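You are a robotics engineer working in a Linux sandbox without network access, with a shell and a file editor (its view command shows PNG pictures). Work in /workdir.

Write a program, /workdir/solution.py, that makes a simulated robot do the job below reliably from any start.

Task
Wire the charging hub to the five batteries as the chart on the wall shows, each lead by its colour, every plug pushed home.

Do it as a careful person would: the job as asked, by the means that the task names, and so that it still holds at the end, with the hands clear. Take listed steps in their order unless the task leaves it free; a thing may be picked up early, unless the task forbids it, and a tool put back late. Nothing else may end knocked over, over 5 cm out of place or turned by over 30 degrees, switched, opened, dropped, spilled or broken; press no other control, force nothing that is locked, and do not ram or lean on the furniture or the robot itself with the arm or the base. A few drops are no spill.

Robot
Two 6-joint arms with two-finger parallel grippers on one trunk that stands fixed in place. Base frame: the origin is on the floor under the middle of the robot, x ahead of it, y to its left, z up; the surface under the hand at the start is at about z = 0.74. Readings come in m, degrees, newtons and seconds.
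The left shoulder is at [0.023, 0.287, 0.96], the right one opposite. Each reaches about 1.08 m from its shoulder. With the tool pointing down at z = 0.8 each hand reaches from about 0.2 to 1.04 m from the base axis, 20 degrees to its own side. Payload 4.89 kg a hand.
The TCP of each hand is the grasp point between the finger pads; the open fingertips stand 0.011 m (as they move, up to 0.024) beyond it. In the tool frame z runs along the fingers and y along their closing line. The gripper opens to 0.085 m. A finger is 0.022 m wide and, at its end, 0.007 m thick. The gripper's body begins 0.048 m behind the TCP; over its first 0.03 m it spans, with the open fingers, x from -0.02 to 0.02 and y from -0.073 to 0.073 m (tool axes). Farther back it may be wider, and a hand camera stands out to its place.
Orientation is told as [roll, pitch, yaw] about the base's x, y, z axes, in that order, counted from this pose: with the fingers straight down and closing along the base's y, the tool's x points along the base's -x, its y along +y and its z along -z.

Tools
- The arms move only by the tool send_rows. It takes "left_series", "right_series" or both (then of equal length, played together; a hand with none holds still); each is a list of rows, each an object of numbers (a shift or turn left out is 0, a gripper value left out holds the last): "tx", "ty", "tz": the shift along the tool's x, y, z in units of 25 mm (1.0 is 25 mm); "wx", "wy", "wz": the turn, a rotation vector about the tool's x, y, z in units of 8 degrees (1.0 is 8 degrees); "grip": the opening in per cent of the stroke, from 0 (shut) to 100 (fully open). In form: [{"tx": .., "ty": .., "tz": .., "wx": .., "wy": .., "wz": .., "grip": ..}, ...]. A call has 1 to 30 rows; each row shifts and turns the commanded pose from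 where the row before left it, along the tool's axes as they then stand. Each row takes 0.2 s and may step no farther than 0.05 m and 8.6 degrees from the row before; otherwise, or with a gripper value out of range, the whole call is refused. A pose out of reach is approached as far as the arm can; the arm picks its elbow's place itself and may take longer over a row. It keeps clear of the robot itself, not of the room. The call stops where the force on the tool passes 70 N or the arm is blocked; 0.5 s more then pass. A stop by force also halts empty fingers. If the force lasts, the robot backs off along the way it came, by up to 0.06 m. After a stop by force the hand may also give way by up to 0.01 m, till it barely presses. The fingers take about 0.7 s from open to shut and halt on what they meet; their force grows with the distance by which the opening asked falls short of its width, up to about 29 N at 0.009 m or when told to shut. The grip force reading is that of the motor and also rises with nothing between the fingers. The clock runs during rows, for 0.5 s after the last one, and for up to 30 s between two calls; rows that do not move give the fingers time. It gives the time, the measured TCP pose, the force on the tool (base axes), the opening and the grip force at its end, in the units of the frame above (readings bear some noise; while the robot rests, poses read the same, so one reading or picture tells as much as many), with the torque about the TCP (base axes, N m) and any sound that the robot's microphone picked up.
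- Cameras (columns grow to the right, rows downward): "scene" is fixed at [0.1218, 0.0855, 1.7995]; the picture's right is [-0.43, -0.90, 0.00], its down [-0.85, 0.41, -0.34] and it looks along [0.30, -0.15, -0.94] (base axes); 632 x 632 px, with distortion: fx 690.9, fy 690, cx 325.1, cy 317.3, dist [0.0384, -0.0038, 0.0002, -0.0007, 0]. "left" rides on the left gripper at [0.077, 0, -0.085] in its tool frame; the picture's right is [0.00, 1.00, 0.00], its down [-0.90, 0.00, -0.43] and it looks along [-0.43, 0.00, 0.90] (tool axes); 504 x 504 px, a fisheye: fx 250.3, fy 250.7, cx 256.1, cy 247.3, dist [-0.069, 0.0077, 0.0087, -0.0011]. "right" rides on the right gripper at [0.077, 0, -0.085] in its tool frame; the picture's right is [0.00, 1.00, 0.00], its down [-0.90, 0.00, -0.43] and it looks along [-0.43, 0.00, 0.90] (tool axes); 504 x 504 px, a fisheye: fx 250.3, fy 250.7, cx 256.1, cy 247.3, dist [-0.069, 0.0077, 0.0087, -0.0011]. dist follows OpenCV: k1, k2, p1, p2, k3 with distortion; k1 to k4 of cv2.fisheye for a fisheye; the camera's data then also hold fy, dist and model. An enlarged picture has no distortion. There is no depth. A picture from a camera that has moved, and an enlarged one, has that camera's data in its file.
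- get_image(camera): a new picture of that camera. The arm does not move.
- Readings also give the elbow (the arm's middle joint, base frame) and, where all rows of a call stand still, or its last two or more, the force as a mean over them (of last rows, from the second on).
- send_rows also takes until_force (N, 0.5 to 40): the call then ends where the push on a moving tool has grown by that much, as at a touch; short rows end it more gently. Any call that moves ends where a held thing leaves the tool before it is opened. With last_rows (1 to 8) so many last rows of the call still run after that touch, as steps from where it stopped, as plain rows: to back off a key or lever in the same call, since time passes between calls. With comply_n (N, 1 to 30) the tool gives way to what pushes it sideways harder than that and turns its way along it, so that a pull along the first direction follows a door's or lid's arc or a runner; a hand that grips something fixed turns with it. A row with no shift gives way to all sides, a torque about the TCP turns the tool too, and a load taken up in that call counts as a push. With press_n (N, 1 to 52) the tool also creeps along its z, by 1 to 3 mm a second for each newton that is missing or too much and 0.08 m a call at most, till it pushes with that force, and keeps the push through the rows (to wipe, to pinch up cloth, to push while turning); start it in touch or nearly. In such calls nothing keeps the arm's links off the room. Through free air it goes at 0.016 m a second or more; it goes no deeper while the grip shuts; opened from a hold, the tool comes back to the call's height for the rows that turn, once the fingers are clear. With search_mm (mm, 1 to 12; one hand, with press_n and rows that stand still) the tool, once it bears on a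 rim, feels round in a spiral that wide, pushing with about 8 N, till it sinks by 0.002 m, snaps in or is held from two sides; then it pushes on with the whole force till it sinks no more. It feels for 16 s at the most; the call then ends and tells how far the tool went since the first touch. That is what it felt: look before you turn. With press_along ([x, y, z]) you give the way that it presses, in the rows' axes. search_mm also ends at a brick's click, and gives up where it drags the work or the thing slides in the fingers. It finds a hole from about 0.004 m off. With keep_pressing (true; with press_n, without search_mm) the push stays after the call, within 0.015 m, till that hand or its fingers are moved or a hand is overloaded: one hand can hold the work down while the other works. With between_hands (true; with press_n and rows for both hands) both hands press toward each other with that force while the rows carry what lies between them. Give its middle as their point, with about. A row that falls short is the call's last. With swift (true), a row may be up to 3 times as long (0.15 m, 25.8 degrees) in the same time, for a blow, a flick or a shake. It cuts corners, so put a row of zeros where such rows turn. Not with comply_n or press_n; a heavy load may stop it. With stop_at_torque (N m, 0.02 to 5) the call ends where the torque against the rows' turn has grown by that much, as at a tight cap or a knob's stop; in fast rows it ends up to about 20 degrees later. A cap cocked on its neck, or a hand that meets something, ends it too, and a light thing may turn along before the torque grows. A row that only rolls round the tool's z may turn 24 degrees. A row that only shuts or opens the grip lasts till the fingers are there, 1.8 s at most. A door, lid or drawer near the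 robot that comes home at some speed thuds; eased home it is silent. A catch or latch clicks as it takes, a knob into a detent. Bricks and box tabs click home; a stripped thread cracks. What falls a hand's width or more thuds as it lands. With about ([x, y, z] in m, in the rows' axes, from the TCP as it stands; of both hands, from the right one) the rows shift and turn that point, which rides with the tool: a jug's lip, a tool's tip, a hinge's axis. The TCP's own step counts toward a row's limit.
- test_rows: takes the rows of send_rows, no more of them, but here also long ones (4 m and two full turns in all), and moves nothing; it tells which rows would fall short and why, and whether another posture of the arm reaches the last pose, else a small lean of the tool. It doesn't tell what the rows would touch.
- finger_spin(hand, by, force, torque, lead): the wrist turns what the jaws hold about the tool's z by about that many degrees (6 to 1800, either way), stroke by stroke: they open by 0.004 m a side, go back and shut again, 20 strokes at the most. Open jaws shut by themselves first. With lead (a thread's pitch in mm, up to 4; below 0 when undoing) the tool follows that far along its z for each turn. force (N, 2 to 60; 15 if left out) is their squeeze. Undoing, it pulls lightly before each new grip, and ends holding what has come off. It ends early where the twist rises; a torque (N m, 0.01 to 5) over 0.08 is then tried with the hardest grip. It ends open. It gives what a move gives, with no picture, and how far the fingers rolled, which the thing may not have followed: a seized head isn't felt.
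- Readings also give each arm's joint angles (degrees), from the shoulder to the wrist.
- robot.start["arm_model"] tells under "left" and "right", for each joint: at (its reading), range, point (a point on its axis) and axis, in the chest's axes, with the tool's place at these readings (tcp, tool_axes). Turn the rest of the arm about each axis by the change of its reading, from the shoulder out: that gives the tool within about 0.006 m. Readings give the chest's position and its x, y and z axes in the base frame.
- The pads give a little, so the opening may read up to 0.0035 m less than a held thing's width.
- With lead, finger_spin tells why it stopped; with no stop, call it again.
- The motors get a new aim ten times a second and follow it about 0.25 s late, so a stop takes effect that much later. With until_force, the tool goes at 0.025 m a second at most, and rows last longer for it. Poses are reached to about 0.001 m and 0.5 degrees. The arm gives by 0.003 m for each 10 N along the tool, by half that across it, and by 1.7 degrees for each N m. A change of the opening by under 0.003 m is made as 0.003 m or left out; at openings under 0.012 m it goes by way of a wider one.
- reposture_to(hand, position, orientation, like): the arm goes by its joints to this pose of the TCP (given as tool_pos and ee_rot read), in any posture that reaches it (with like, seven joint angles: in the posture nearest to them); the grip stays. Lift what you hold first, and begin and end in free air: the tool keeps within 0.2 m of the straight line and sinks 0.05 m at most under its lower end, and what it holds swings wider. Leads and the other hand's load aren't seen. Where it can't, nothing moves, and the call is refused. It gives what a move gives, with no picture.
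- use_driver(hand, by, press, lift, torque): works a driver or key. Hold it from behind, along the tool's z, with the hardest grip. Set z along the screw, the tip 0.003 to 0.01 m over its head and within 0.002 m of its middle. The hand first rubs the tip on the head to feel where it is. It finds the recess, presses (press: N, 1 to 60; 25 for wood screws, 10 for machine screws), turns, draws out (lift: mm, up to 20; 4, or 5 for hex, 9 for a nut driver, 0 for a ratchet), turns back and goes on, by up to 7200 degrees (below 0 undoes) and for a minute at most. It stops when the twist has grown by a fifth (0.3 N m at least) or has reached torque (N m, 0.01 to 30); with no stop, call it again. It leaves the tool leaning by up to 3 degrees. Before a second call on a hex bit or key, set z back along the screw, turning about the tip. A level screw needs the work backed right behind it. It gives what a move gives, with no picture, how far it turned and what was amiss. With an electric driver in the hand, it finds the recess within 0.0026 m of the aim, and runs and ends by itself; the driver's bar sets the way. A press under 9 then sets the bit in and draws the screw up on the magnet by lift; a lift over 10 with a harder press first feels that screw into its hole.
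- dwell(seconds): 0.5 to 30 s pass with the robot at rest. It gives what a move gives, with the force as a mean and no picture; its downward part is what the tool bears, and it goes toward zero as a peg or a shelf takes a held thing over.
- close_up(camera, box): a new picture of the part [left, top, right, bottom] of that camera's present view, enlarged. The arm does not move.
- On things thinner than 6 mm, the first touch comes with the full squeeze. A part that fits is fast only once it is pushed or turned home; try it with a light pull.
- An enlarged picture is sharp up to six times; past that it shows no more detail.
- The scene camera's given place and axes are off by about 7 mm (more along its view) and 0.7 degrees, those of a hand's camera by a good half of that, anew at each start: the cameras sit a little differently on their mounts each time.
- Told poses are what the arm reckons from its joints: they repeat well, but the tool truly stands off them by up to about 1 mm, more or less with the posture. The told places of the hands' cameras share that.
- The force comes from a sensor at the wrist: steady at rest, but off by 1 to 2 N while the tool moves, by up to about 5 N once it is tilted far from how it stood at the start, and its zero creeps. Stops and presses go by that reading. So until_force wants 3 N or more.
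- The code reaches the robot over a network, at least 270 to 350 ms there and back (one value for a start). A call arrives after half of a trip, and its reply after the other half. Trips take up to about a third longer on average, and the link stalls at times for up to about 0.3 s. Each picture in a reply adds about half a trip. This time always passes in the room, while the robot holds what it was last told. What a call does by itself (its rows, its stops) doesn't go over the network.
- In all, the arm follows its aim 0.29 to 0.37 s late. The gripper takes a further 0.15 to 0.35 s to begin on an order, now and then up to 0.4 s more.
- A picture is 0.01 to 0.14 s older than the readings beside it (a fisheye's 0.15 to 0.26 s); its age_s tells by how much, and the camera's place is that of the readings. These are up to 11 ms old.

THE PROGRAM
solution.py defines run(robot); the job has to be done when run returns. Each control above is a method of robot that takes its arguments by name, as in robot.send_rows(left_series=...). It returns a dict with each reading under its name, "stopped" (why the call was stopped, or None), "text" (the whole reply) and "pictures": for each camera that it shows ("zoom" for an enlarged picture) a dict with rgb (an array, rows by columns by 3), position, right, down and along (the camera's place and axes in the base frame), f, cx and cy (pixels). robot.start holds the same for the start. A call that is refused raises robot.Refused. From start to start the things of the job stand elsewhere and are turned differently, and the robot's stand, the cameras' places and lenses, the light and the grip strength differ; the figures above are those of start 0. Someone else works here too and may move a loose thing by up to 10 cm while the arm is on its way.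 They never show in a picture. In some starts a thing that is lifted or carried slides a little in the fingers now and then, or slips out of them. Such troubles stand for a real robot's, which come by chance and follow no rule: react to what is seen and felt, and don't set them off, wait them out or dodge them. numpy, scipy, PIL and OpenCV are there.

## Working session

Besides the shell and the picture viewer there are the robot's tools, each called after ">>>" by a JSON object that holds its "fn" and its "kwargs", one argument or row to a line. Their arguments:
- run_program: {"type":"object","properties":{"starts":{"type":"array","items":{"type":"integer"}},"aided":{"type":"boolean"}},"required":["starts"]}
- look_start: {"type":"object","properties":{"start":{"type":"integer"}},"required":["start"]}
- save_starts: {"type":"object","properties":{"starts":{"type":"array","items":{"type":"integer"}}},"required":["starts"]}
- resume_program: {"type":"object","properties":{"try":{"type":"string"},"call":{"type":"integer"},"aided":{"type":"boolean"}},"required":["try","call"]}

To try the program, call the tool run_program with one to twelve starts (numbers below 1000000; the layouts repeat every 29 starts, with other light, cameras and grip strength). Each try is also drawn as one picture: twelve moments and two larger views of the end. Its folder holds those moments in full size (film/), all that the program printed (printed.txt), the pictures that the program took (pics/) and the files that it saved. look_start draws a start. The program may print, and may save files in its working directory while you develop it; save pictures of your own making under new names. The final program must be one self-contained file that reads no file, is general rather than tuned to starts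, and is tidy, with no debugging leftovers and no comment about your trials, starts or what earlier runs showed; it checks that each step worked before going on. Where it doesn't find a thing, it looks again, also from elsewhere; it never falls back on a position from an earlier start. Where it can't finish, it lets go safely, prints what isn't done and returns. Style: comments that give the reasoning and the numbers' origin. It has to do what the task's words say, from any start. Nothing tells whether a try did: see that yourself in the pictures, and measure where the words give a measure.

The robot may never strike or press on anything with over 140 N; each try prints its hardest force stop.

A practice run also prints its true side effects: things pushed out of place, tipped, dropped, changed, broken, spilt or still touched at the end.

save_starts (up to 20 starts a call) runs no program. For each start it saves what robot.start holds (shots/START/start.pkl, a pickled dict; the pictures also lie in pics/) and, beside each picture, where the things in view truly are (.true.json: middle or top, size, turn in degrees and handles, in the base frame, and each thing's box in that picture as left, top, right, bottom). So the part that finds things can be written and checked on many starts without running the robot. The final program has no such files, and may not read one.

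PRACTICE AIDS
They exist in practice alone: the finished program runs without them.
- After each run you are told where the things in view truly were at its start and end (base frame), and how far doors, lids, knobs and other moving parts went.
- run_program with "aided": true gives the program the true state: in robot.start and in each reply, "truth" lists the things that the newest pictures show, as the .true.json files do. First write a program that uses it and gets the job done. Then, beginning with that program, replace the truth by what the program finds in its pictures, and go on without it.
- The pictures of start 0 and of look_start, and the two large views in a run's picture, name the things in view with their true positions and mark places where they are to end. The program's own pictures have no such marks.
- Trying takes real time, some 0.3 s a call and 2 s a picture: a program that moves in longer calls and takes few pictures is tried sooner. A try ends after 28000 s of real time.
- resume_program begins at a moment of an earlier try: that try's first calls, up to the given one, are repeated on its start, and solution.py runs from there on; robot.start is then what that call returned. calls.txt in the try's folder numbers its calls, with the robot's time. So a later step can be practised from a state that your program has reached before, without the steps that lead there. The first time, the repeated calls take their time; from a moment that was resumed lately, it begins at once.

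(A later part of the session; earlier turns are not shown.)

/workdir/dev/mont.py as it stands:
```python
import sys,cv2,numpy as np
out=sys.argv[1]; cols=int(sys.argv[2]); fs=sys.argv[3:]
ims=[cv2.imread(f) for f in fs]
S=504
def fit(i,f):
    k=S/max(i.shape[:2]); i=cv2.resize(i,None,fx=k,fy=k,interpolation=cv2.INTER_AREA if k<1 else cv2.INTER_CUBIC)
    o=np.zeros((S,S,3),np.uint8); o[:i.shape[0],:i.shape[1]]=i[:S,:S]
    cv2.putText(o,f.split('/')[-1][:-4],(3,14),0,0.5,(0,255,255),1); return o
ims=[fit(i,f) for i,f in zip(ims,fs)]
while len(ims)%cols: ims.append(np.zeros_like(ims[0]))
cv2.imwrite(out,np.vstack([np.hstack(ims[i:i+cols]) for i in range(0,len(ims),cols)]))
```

>>> {"fn": "run_program", "kwargs": {
  "starts": [3,4,5,13],
  "aided": true
}}

```text
start 3: the program ran to its end; ended at 90 s after 56 calls; force stops 0; side effects: none; picture: runs/009_start3/film.png
truly, at the start (base frame, m): red lead middle [0.354, 0.098, 0.743]; red wide plug middle [0.269, 0.359, 0.744], turned 19.0 degrees; red small plug middle [0.429, -0.165, 0.745], turned -169.0 degrees; blue lead middle [0.238, -0.135, 0.742]; blue wide plug middle [0.24, 0.14, 0.744], turned 0.0 degrees; blue small plug middle [0.237, -0.408, 0.744], turned 180.0 degrees; yellow lead middle [0.412, 0.014, 0.742]; yellow wide plug middle [0.424, 0.286, 0.744], turned -2.0 degrees; yellow small plug middle [0.392, -0.254, 0.744], turned -173.0 degrees; green lead middle [0.346, -0.063, 0.742]; green wide plug middle [0.307, 0.208, 0.744], turned 8.0 degrees; green small plug middle [0.384, -0.334, 0.744], turned -172.0 degrees; orange lead middle [0.262, 0.016, 0.743]; orange wide plug middle [0.334, 0.27, 0.746], turned -42.0 degrees; orange small plug middle [0.245,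 -0.255, 0.744], turned 174.0 degrees
truly, at the end (base frame, m): red lead middle [0.354, 0.098, 0.743]; red wide plug middle [0.269, 0.359, 0.744], turned 19.0 degrees; red small plug middle [0.429, -0.165, 0.745], turned -169.0 degrees; blue lead middle [0.238, -0.135, 0.742]; blue wide plug middle [0.24, 0.14, 0.744], turned 0.0 degrees; blue small plug middle [0.237, -0.408, 0.744], turned 180.0 degrees; yellow lead middle [0.412, 0.014, 0.742]; yellow wide plug middle [0.424, 0.286, 0.744], turned -2.0 degrees; yellow small plug middle [0.392, -0.254, 0.744], turned -173.0 degrees; green lead middle [0.346, -0.063, 0.742]; green wide plug middle [0.307, 0.208, 0.744], turned 8.0 degrees; green small plug middle [0.384, -0.334, 0.744], turned -172.0 degrees; orange lead middle [0.262, 0.016, 0.743]; orange wide plug middle [0.334, 0.27, 0.746], turned -42.0 degrees; orange small plug middle [0.245, -0.255, 0.744], turned 174.0 degrees
rough [array([0.4415, 0.1028, 0.776 ]), array([ 0.4364, -0.2076,  0.776 ])]
rows [array([0.4415, 0.0946, 0.773 ]), array([ 0.4364, -0.2062,  0.7778])] 2.0 7.6977174282073975
True [array([0.4118, 0.0733, 0.8673]), array([ 0.4064, -0.2267,  0.8731])]
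True [array([0.4457, 0.0949, 0.8486]), array([ 0.4406, -0.2067,  0.8523])]
True [array([0.4121, 0.116 , 0.8678]), array([ 0.4067, -0.1847,  0.8732])]
True [array([0.4162, 0.131 , 0.8645]), array([ 0.412 , -0.1694,  0.8696])]
True [array([0.3551, 0.0952, 0.9176]), array([ 0.3501, -0.2058,  0.9227])]
True [array([0.4169, 0.0576, 0.8642]), array([ 0.4115, -0.2427,  0.8688])]
wide 2.55873966217041 (array([[0.4407, 0.1689, 0.7773],
       [0.4406, 0.131 , 0.7774],
       [0.4405, 0.0931, 0.7774],
       [0.4404, 0.0553, 0.7775],
       [0.4403, 0.0174, 0.7776]]), array([ 0.    ,  0.0011, -0.0002, -0.005 , -0.0035,  0.0089]))
small 2.9922564029693604 (array([[ 0.4412, -0.102 ,  0.7758],
       [ 0.4409, -0.1579,  0.7757],
       [ 0.4407, -0.2138,  0.7756],
       [ 0.4404, -0.2697,  0.7756],
       [ 0.4402, -0.3255,  0.7755]]), array([-0.0035,  0.0011,  0.0052, -0.0001, -0.0082,  0.0082]))
survey time 5.2423083782196045
red wide 0.97 [0.2685 0.3557 0.7465] 108
red wide 0.97 [ 0.4291 -0.1655  0.7465] -78
red wide 0.74 [ 0.4273 -0.1571  0.7465] -78
orange small 0.98 [ 0.2454 -0.2549  0.7465] -96
orange wide 0.98 [0.3321 0.2672 0.7465] 48
orange wide 0.78 [0.3271 0.2618 0.7465] 48
yellow small 0.96 [ 0.3905 -0.2543  0.7465] -84
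yellow wide 0.95 [0.4221 0.2832 0.7465] 90
yellow wide 0.76 [0.4216 0.276  0.7465] -102
green wide 0.98 [0.306  0.2055 0.7465] 96
green small 0.97 [ 0.3825 -0.3347  0.7465] -84
green wide 0.75 [0.3078 0.1981 0.7465] -72
blue wide 0.98 [0.2388 0.137  0.7465] 90
blue small 0.97 [ 0.2363 -0.4078  0.7465] -90
blue small 0.81 [ 0.2361 -0.3993  0.7465] 90
chart {('red', 'wide'): 0, ('blue', 'wide'): 1, ('yellow', 'wide'): 2, ('green', 'wide'): 3, ('orange', 'wide'): 4, ('blue', 'small'): 0, ('green', 'small'): 1, ('red', 'small'): 2, ('orange', 'small'): 3, ('yellow', 'small'): 4} 33.0 70.69460964202881
no reach [ 0.2361 -0.3993  0.7465]
end 89.5 128.15240144729614

start 4: the program ran to its end; ended at 99 s after 59 calls; force stops 0; side effects: none; picture: runs/009_start4/film.png
truly, at the start (base frame, m): red lead middle [0.563, 0.051, 0.742]; red wide plug middle [0.577, 0.325, 0.744], turned -5.0 degrees; red small plug middle [0.542, -0.221, 0.744], turned 177.0 degrees; blue lead middle [0.5, -0.195, 0.742]; blue wide plug middle [0.537, 0.077, 0.745], turned -7.0 degrees; blue small plug middle [0.454, -0.464, 0.744], turned 170.0 degrees; yellow lead middle [0.521, -0.053, 0.743]; yellow wide plug middle [0.505, 0.219, 0.744], turned 1.0 degrees; yellow small plug middle [0.536, -0.325, 0.744], turned -179.0 degrees; green lead middle [0.511, -0.06, 0.744]; green wide plug middle [0.53, 0.212, 0.744], turned -6.0 degrees; green small plug middle [0.481, -0.329, 0.747], turned -180.0 degrees; orange lead middle [0.425, -0.002, 0.742]; orange wide plug middle [0.428, 0.272, 0.744], turned -1.0 degrees; orange small plug middle [0.423, -0.276, 0.744], turned 179.0 degrees
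truly, at the end (base frame, m): red lead middle [0.563, 0.051, 0.742]; red wide plug middle [0.577, 0.325, 0.744], turned -5.0 degrees; red small plug middle [0.542, -0.221, 0.744], turned 177.0 degrees; blue lead middle [0.5, -0.195, 0.742]; blue wide plug middle [0.537, 0.077, 0.745], turned -7.0 degrees; blue small plug middle [0.454, -0.464, 0.744], turned 170.0 degrees; yellow lead middle [0.521, -0.053, 0.743]; yellow wide plug middle [0.505, 0.219, 0.744], turned 1.0 degrees; yellow small plug middle [0.536, -0.325, 0.744], turned -179.0 degrees; green lead middle [0.511, -0.06, 0.744]; green wide plug middle [0.53, 0.212, 0.744], turned -6.0 degrees; green small plug middle [0.481, -0.329, 0.747], turned -180.0 degrees; orange lead middle [0.425, -0.002, 0.742]; orange wide plug middle [0.428, 0.272, 0.744], turned -1.0 degrees; orange small plug middle [0.423, -0.276, 0.744], turned 179.0 degrees
rough [array([0.5866, 0.1005, 0.776 ]), array([ 0.5942, -0.216 ,  0.776 ])]
rows [array([0.5866, 0.0956, 0.781 ]), array([ 0.5942, -0.2138,  0.7786])] 2.5 7.7762274742126465
True [array([0.5573, 0.075 , 0.8756]), array([ 0.5646, -0.2342,  0.8733])]
True [array([0.5908, 0.095 , 0.8564]), array([ 0.5984, -0.2138,  0.8544])]
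True [array([0.5562, 0.1171, 0.8769]), array([ 0.565 , -0.1931,  0.8737])]
True [array([0.5624, 0.1324, 0.8715]), array([ 0.5691, -0.1769,  0.8699])]
True [array([0.5004, 0.0948, 0.9263]), array([ 0.5084, -0.2132,  0.9233])]
True [array([0.5625, 0.059 , 0.8719]), array([ 0.5692, -0.2519,  0.8699])]
wide 3.0024635791778564 (array([[0.5907, 0.1712, 0.7769],
       [0.5907, 0.1331, 0.7769],
       [0.5907, 0.095 , 0.7769],
       [0.5907, 0.057 , 0.777 ],
       [0.5907, 0.0189, 0.777 ]]), array([ 0.0004,  0.0001, -0.0063,  0.0002, -0.0045,  0.0001]))
small 2.4234726428985596 (array([[ 0.5913, -0.103 ,  0.7745],
       [ 0.5915, -0.159 ,  0.7748],
       [ 0.5917, -0.2151,  0.7752],
       [ 0.5919, -0.2711,  0.7755],
       [ 0.5921, -0.3271,  0.7758]]), array([ 0.0014, -0.0051,  0.0003, -0.0039, -0.0008, -0.0014]))
survey time 5.479197025299072
red wide 0.97 [0.5755 0.3246 0.746 ] 84
red small 0.96 [ 0.5408 -0.2229  0.746 ] -90
red wide 0.75 [0.5747 0.3169 0.746 ] 84
orange wide 0.98 [0.4265 0.2707 0.746 ] 90
orange small 0.98 [ 0.4226 -0.2787  0.746 ] -90
orange wide 0.77 [0.4263 0.263  0.746 ] 90
yellow wide 0.97 [0.5038 0.2182 0.746 ] 90
yellow small 0.97 [ 0.5342 -0.3272  0.746 ] -90
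yellow wide 0.77 [0.5039 0.211  0.746 ] 90
green wide 0.98 [0.5285 0.2107 0.746 ] 84
green small 0.97 [ 0.4802 -0.3317  0.746 ] -90
green wide 0.76 [0.5277 0.2029 0.746 ] 84
blue wide 0.98 [0.5354 0.0753 0.746 ] 84
blue small 0.96 [ 0.4541 -0.4675  0.746 ] -96
blue small 0.82 [ 0.4548 -0.4588  0.746 ] 84
chart {('red', 'wide'): 0, ('blue', 'wide'): 1, ('yellow', 'wide'): 2, ('green', 'wide'): 3, ('orange', 'wide'): 4, ('blue', 'small'): 0, ('green', 'small'): 1, ('red', 'small'): 2, ('orange', 'small'): 3, ('yellow', 'small'): 4} 34.0 71.97496962547302
end 99.3 135.85777974128723

start 5: the program ran to its end; ended at 83 s after 49 calls; force stops 0; side effects: none; picture: runs/009_start5/film.png
truly, at the start (base frame, m): red lead middle [0.529, -0.169, 0.743]; red wide plug middle [0.506, 0.104, 0.746], turned 10.0 degrees; red small plug middle [0.533, -0.442, 0.744], turned 178.0 degrees; blue lead middle [0.312, -0.053, 0.742]; blue wide plug middle [0.316, 0.221, 0.744], turned -1.0 degrees; blue small plug middle [0.308, -0.327, 0.744], turned 179.0 degrees; yellow lead middle [0.523, -0.053, 0.742]; yellow wide plug middle [0.529, 0.219, 0.744], turned -7.0 degrees; yellow small plug middle [0.521, -0.323, 0.744], turned -174.0 degrees; green lead middle [0.431, -0.222, 0.742]; green wide plug middle [0.394, 0.05, 0.744], turned 8.0 degrees; green small plug middle [0.468, -0.492, 0.744], turned -172.0 degrees; orange lead middle [0.361, -0.148, 0.742]; orange wide plug middle [0.346, 0.126, 0.744], turned 3.0 degrees; orange small plug middle [0.376, -0.421, 0.744], turned -177.0 degrees
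truly, at the end (base frame, m): red lead middle [0.529, -0.169, 0.743]; red wide plug middle [0.506, 0.104, 0.746], turned 10.0 degrees; red small plug middle [0.533, -0.442, 0.744], turned 178.0 degrees; blue lead middle [0.312, -0.053, 0.742]; blue wide plug middle [0.316, 0.221, 0.744], turned -1.0 degrees; blue small plug middle [0.308, -0.327, 0.744], turned 179.0 degrees; yellow lead middle [0.523, -0.053, 0.742]; yellow wide plug middle [0.529, 0.219, 0.744], turned -7.0 degrees; yellow small plug middle [0.521, -0.323, 0.744], turned -174.0 degrees; green lead middle [0.431, -0.222, 0.742]; green wide plug middle [0.394, 0.05, 0.744], turned 8.0 degrees; green small plug middle [0.468, -0.492, 0.744], turned -172.0 degrees; orange lead middle [0.361, -0.148, 0.742]; orange wide plug middle [0.346, 0.126, 0.744], turned 3.0 degrees; orange small plug middle [0.376, -0.421, 0.744], turned -177.0 degrees
rough [array([0.5451, 0.0487, 0.776 ]), array([ 0.5384, -0.3254,  0.776 ])]
rows [array([0.5451, 0.0445, 0.7758]), array([ 0.5384, -0.2667,  0.7766])] 2.4 7.774925231933594
True [array([0.5155, 0.0232, 0.8703]), array([ 0.5091, -0.2873,  0.8717])]
True [array([0.5493, 0.0451, 0.8512]), array([ 0.5427, -0.2671,  0.8522])]
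True [array([0.5151, 0.0651, 0.8711]), array([ 0.5085, -0.2455,  0.8719])]
True [array([0.5206, 0.0823, 0.8675]), array([ 0.5136, -0.2299,  0.8681])]
True [array([0.4586, 0.0444, 0.92  ]), array([ 0.4521, -0.2663,  0.9208])]
True [array([0.5208, 0.0072, 0.8674]), array([ 0.5135, -0.304 ,  0.8685])]
wide 3.4407410621643066 (array([[ 0.5408,  0.1219,  0.7762],
       [ 0.5407,  0.0841,  0.7762],
       [ 0.5407,  0.0463,  0.7762],
       [ 0.5406,  0.0085,  0.7762],
       [ 0.5406, -0.0293,  0.7762]]), array([ 0.0017,  0.0002, -0.0104,  0.0098, -0.0012, -0.004 ]))
small 1.4593310356140137 (array([[ 0.5419, -0.1526,  0.7752],
       [ 0.5421, -0.2086,  0.7753],
       [ 0.5424, -0.2645,  0.7754],
       [ 0.5426, -0.3205,  0.7756],
       [ 0.5429, -0.3765,  0.7757]]), array([-0.0003,  0.0021, -0.0044, -0.0008,  0.0004, -0.004 ]))
survey time 4.677658796310425
red wide 0.97 [ 0.5327 -0.4432  0.7458] -90
red wide 0.96 [0.5051 0.1033 0.7458] 96
red small 0.69 [ 0.5332 -0.2457  0.7458] 96
orange wide 0.97 [0.3456 0.1261 0.7458] 90
orange small 0.96 [ 0.377  -0.4228  0.7458] -84
orange small 0.79 [ 0.3765 -0.4141  0.7458] -84
yellow wide 0.97 [ 0.5209 -0.3238  0.7458] -84
yellow wide 0.96 [0.5269 0.2186 0.7458] 84
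yellow small 0.76 [ 0.5198 -0.3151  0.7458] 96
green wide 0.98 [0.3931 0.0502 0.7458] 96
green small 0.97 [ 0.4685 -0.4944  0.7458] -84
green small 0.79 [ 0.4673 -0.4861  0.7458] 102
blue small 0.99 [ 0.3085 -0.3292  0.7458] -90
blue wide 0.98 [0.3155 0.2216 0.7458] 90
chart {('red', 'wide'): 0, ('blue', 'wide'): 1, ('yellow', 'wide'): 2, ('green', 'wide'): 3, ('orange', 'wide'): 4, ('blue', 'small'): 0, ('green', 'small'): 1, ('red', 'small'): 2, ('orange', 'small'): 3, ('yellow', 'small'): 4} 36.7 73.59260845184326
no reach [ 0.5327 -0.4432  0.7458]
no reach [ 0.5209 -0.3238  0.7458]
end 83.3 119.90913677215576

start 13: the program crashed; ended at 22 s after 21 calls; force stops 0; side effects: none; picture: runs/009_start13/film.png
truly, at the start (base frame, m): red lead middle [0.354, -0.028, 0.742]; red wide plug middle [0.346, 0.247, 0.744], turned 2.0 degrees; red small plug middle [0.361, -0.301, 0.744], turned -178.0 degrees; blue lead middle [0.3, -0.249, 0.742]; blue wide plug middle [0.248, 0.019, 0.745], turned 23.0 degrees; blue small plug middle [0.336, -0.52, 0.744], turned -173.0 degrees; yellow lead middle [0.424, -0.118, 0.742]; yellow wide plug middle [0.422, 0.157, 0.744], turned 0.0 degrees; yellow small plug middle [0.427, -0.391, 0.744], turned -180.0 degrees; green lead middle [0.31, -0.135, 0.743]; green wide plug middle [0.269, 0.136, 0.745], turned 8.0 degrees; green small plug middle [0.351, -0.405, 0.744], turned -172.0 degrees; orange lead middle [0.272, -0.024, 0.742]; orange wide plug middle [0.286, 0.25, 0.744], turned -3.0 degrees; orange small plug middle [0.257, -0.297, 0.744], turned 177.0 degrees
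truly, at the end (base frame, m): red lead middle [0.354, -0.028, 0.742]; red wide plug middle [0.346, 0.247, 0.744], turned 2.0 degrees; red small plug middle [0.361, -0.301, 0.744], turned -178.0 degrees; blue lead middle [0.3, -0.249, 0.742]; blue wide plug middle [0.248, 0.019, 0.745], turned 23.0 degrees; blue small plug middle [0.336, -0.52, 0.744], turned -173.0 degrees; yellow lead middle [0.424, -0.118, 0.742]; yellow wide plug middle [0.422, 0.157, 0.744], turned 0.0 degrees; yellow small plug middle [0.427, -0.391, 0.744], turned -180.0 degrees; green lead middle [0.31, -0.135, 0.743]; green wide plug middle [0.269, 0.136, 0.745], turned 8.0 degrees; green small plug middle [0.351, -0.405, 0.744], turned -172.0 degrees; orange lead middle [0.272, -0.024, 0.742]; orange wide plug middle [0.286, 0.25, 0.744], turned -3.0 degrees; orange small plug middle [0.257, -0.297, 0.744], turned 177.0 degrees
rough [array([ 0.4903, -0.0008,  0.776 ]), array([ 0.4786, -0.3721,  0.776 ])]
rows [array([0.4903, 0.001 , 0.7746]), array([ 0.4786, -0.4233,  0.7866])] 2.3 7.878377914428711
True [array([ 0.4607, -0.0196,  0.8692]), array([ 0.4482, -0.4443,  0.8813])]
True [array([0.4946, 0.0004, 0.8505]), array([ 0.4832, -0.4233,  0.8622])]
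True [array([0.4602, 0.0221, 0.8696]), array([ 0.4486, -0.4026,  0.8816])]
True [array([0.4657, 0.0375, 0.8657]), array([ 0.454 , -0.3863,  0.8783])]
True [array([0.4045, 0.0013, 0.9195]), array([ 0.3925, -0.423 ,  0.9311])]
True [array([ 0.4659, -0.0357,  0.866 ]), array([ 0.4543, -0.4603,  0.8778])]
wide 3.2963037490844727 (array([[ 0.4914,  0.0717,  0.7769],
       [ 0.4913,  0.0337,  0.7769],
       [ 0.4912, -0.0043,  0.777 ],
       [ 0.4911, -0.0423,  0.7771],
       [ 0.491 , -0.0803,  0.7771]]), array([-0.0016,  0.0031, -0.0029,  0.0011, -0.0094,  0.0011]))
small 1.8112540245056152 None
Traceback (most recent call last):
  File "solution.py", line 578, in run
    ports[k],a.mount_error=r
    ^^^^^^^^^^^^^^^^^^^^^^
TypeError: cannot unpack non-iterable NoneType object
```

```bash
ls /workdir/runs
```

```text
003_start0
004_start0
005_start0
006_start0
007_start0
008_start0
009_start13
009_start3
009_start4
009_start5
```

```bash
cd /workdir; ls runs/009_start3; python dev/mont.py v/a.png 3 runs/009_start13/v00[12]*.jpg runs/009_start3/v004*.jpg runs/009_start3/v01[5-9]*.jpg runs/009_start3/v020*.jpg
```

```text
calls.txt
film
film.png
pics
printed.txt
solution.py
v001_row_wide.jpg
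v001_row_wide.pkl
v002_row_small.jpg
v002_row_small.pkl
v003_cal_wide.jpg
v003_cal_wide.pkl
v004_cal_small.jpg
v004_cal_small.pkl
v005_cal_wide.jpg
v005_cal_wide.pkl
v006_cal_small.jpg
v006_cal_small.pkl
v007_cal_wide.jpg
v007_cal_wide.pkl
v008_cal_small.jpg
v008_cal_small.pkl
v009_cal_wide.jpg
v009_cal_wide.pkl
v010_cal_small.jpg
v010_cal_small.pkl
v011_cal_wide.jpg
v011_cal_wide.pkl
v012_cal_small.jpg
v012_cal_small.pkl
v013_cal_wide.jpg
v013_cal_wide.pkl
v014_cal_small.jpg
v014_cal_small.pkl
v015_survey_left.jpg
v015_survey_left.pkl
v016_survey_right.jpg
v016_survey_right.pkl
v017_chart.jpg
v017_chart.pkl
v018_hover_red.jpg
v018_hover_red.pkl
v019_hover_red.jpg
v019_hover_red.pkl
v020_hover_orange.jpg
v020_hover_orange.pkl
v021_hover_yellow.jpg
v021_hover_yellow.pkl
v022_hover_yellow.jpg
v022_hover_yellow.pkl
v023_hover_green.jpg
v023_hover_green.pkl
v024_hover_blue.jpg
v024_hover_blue.pkl
```

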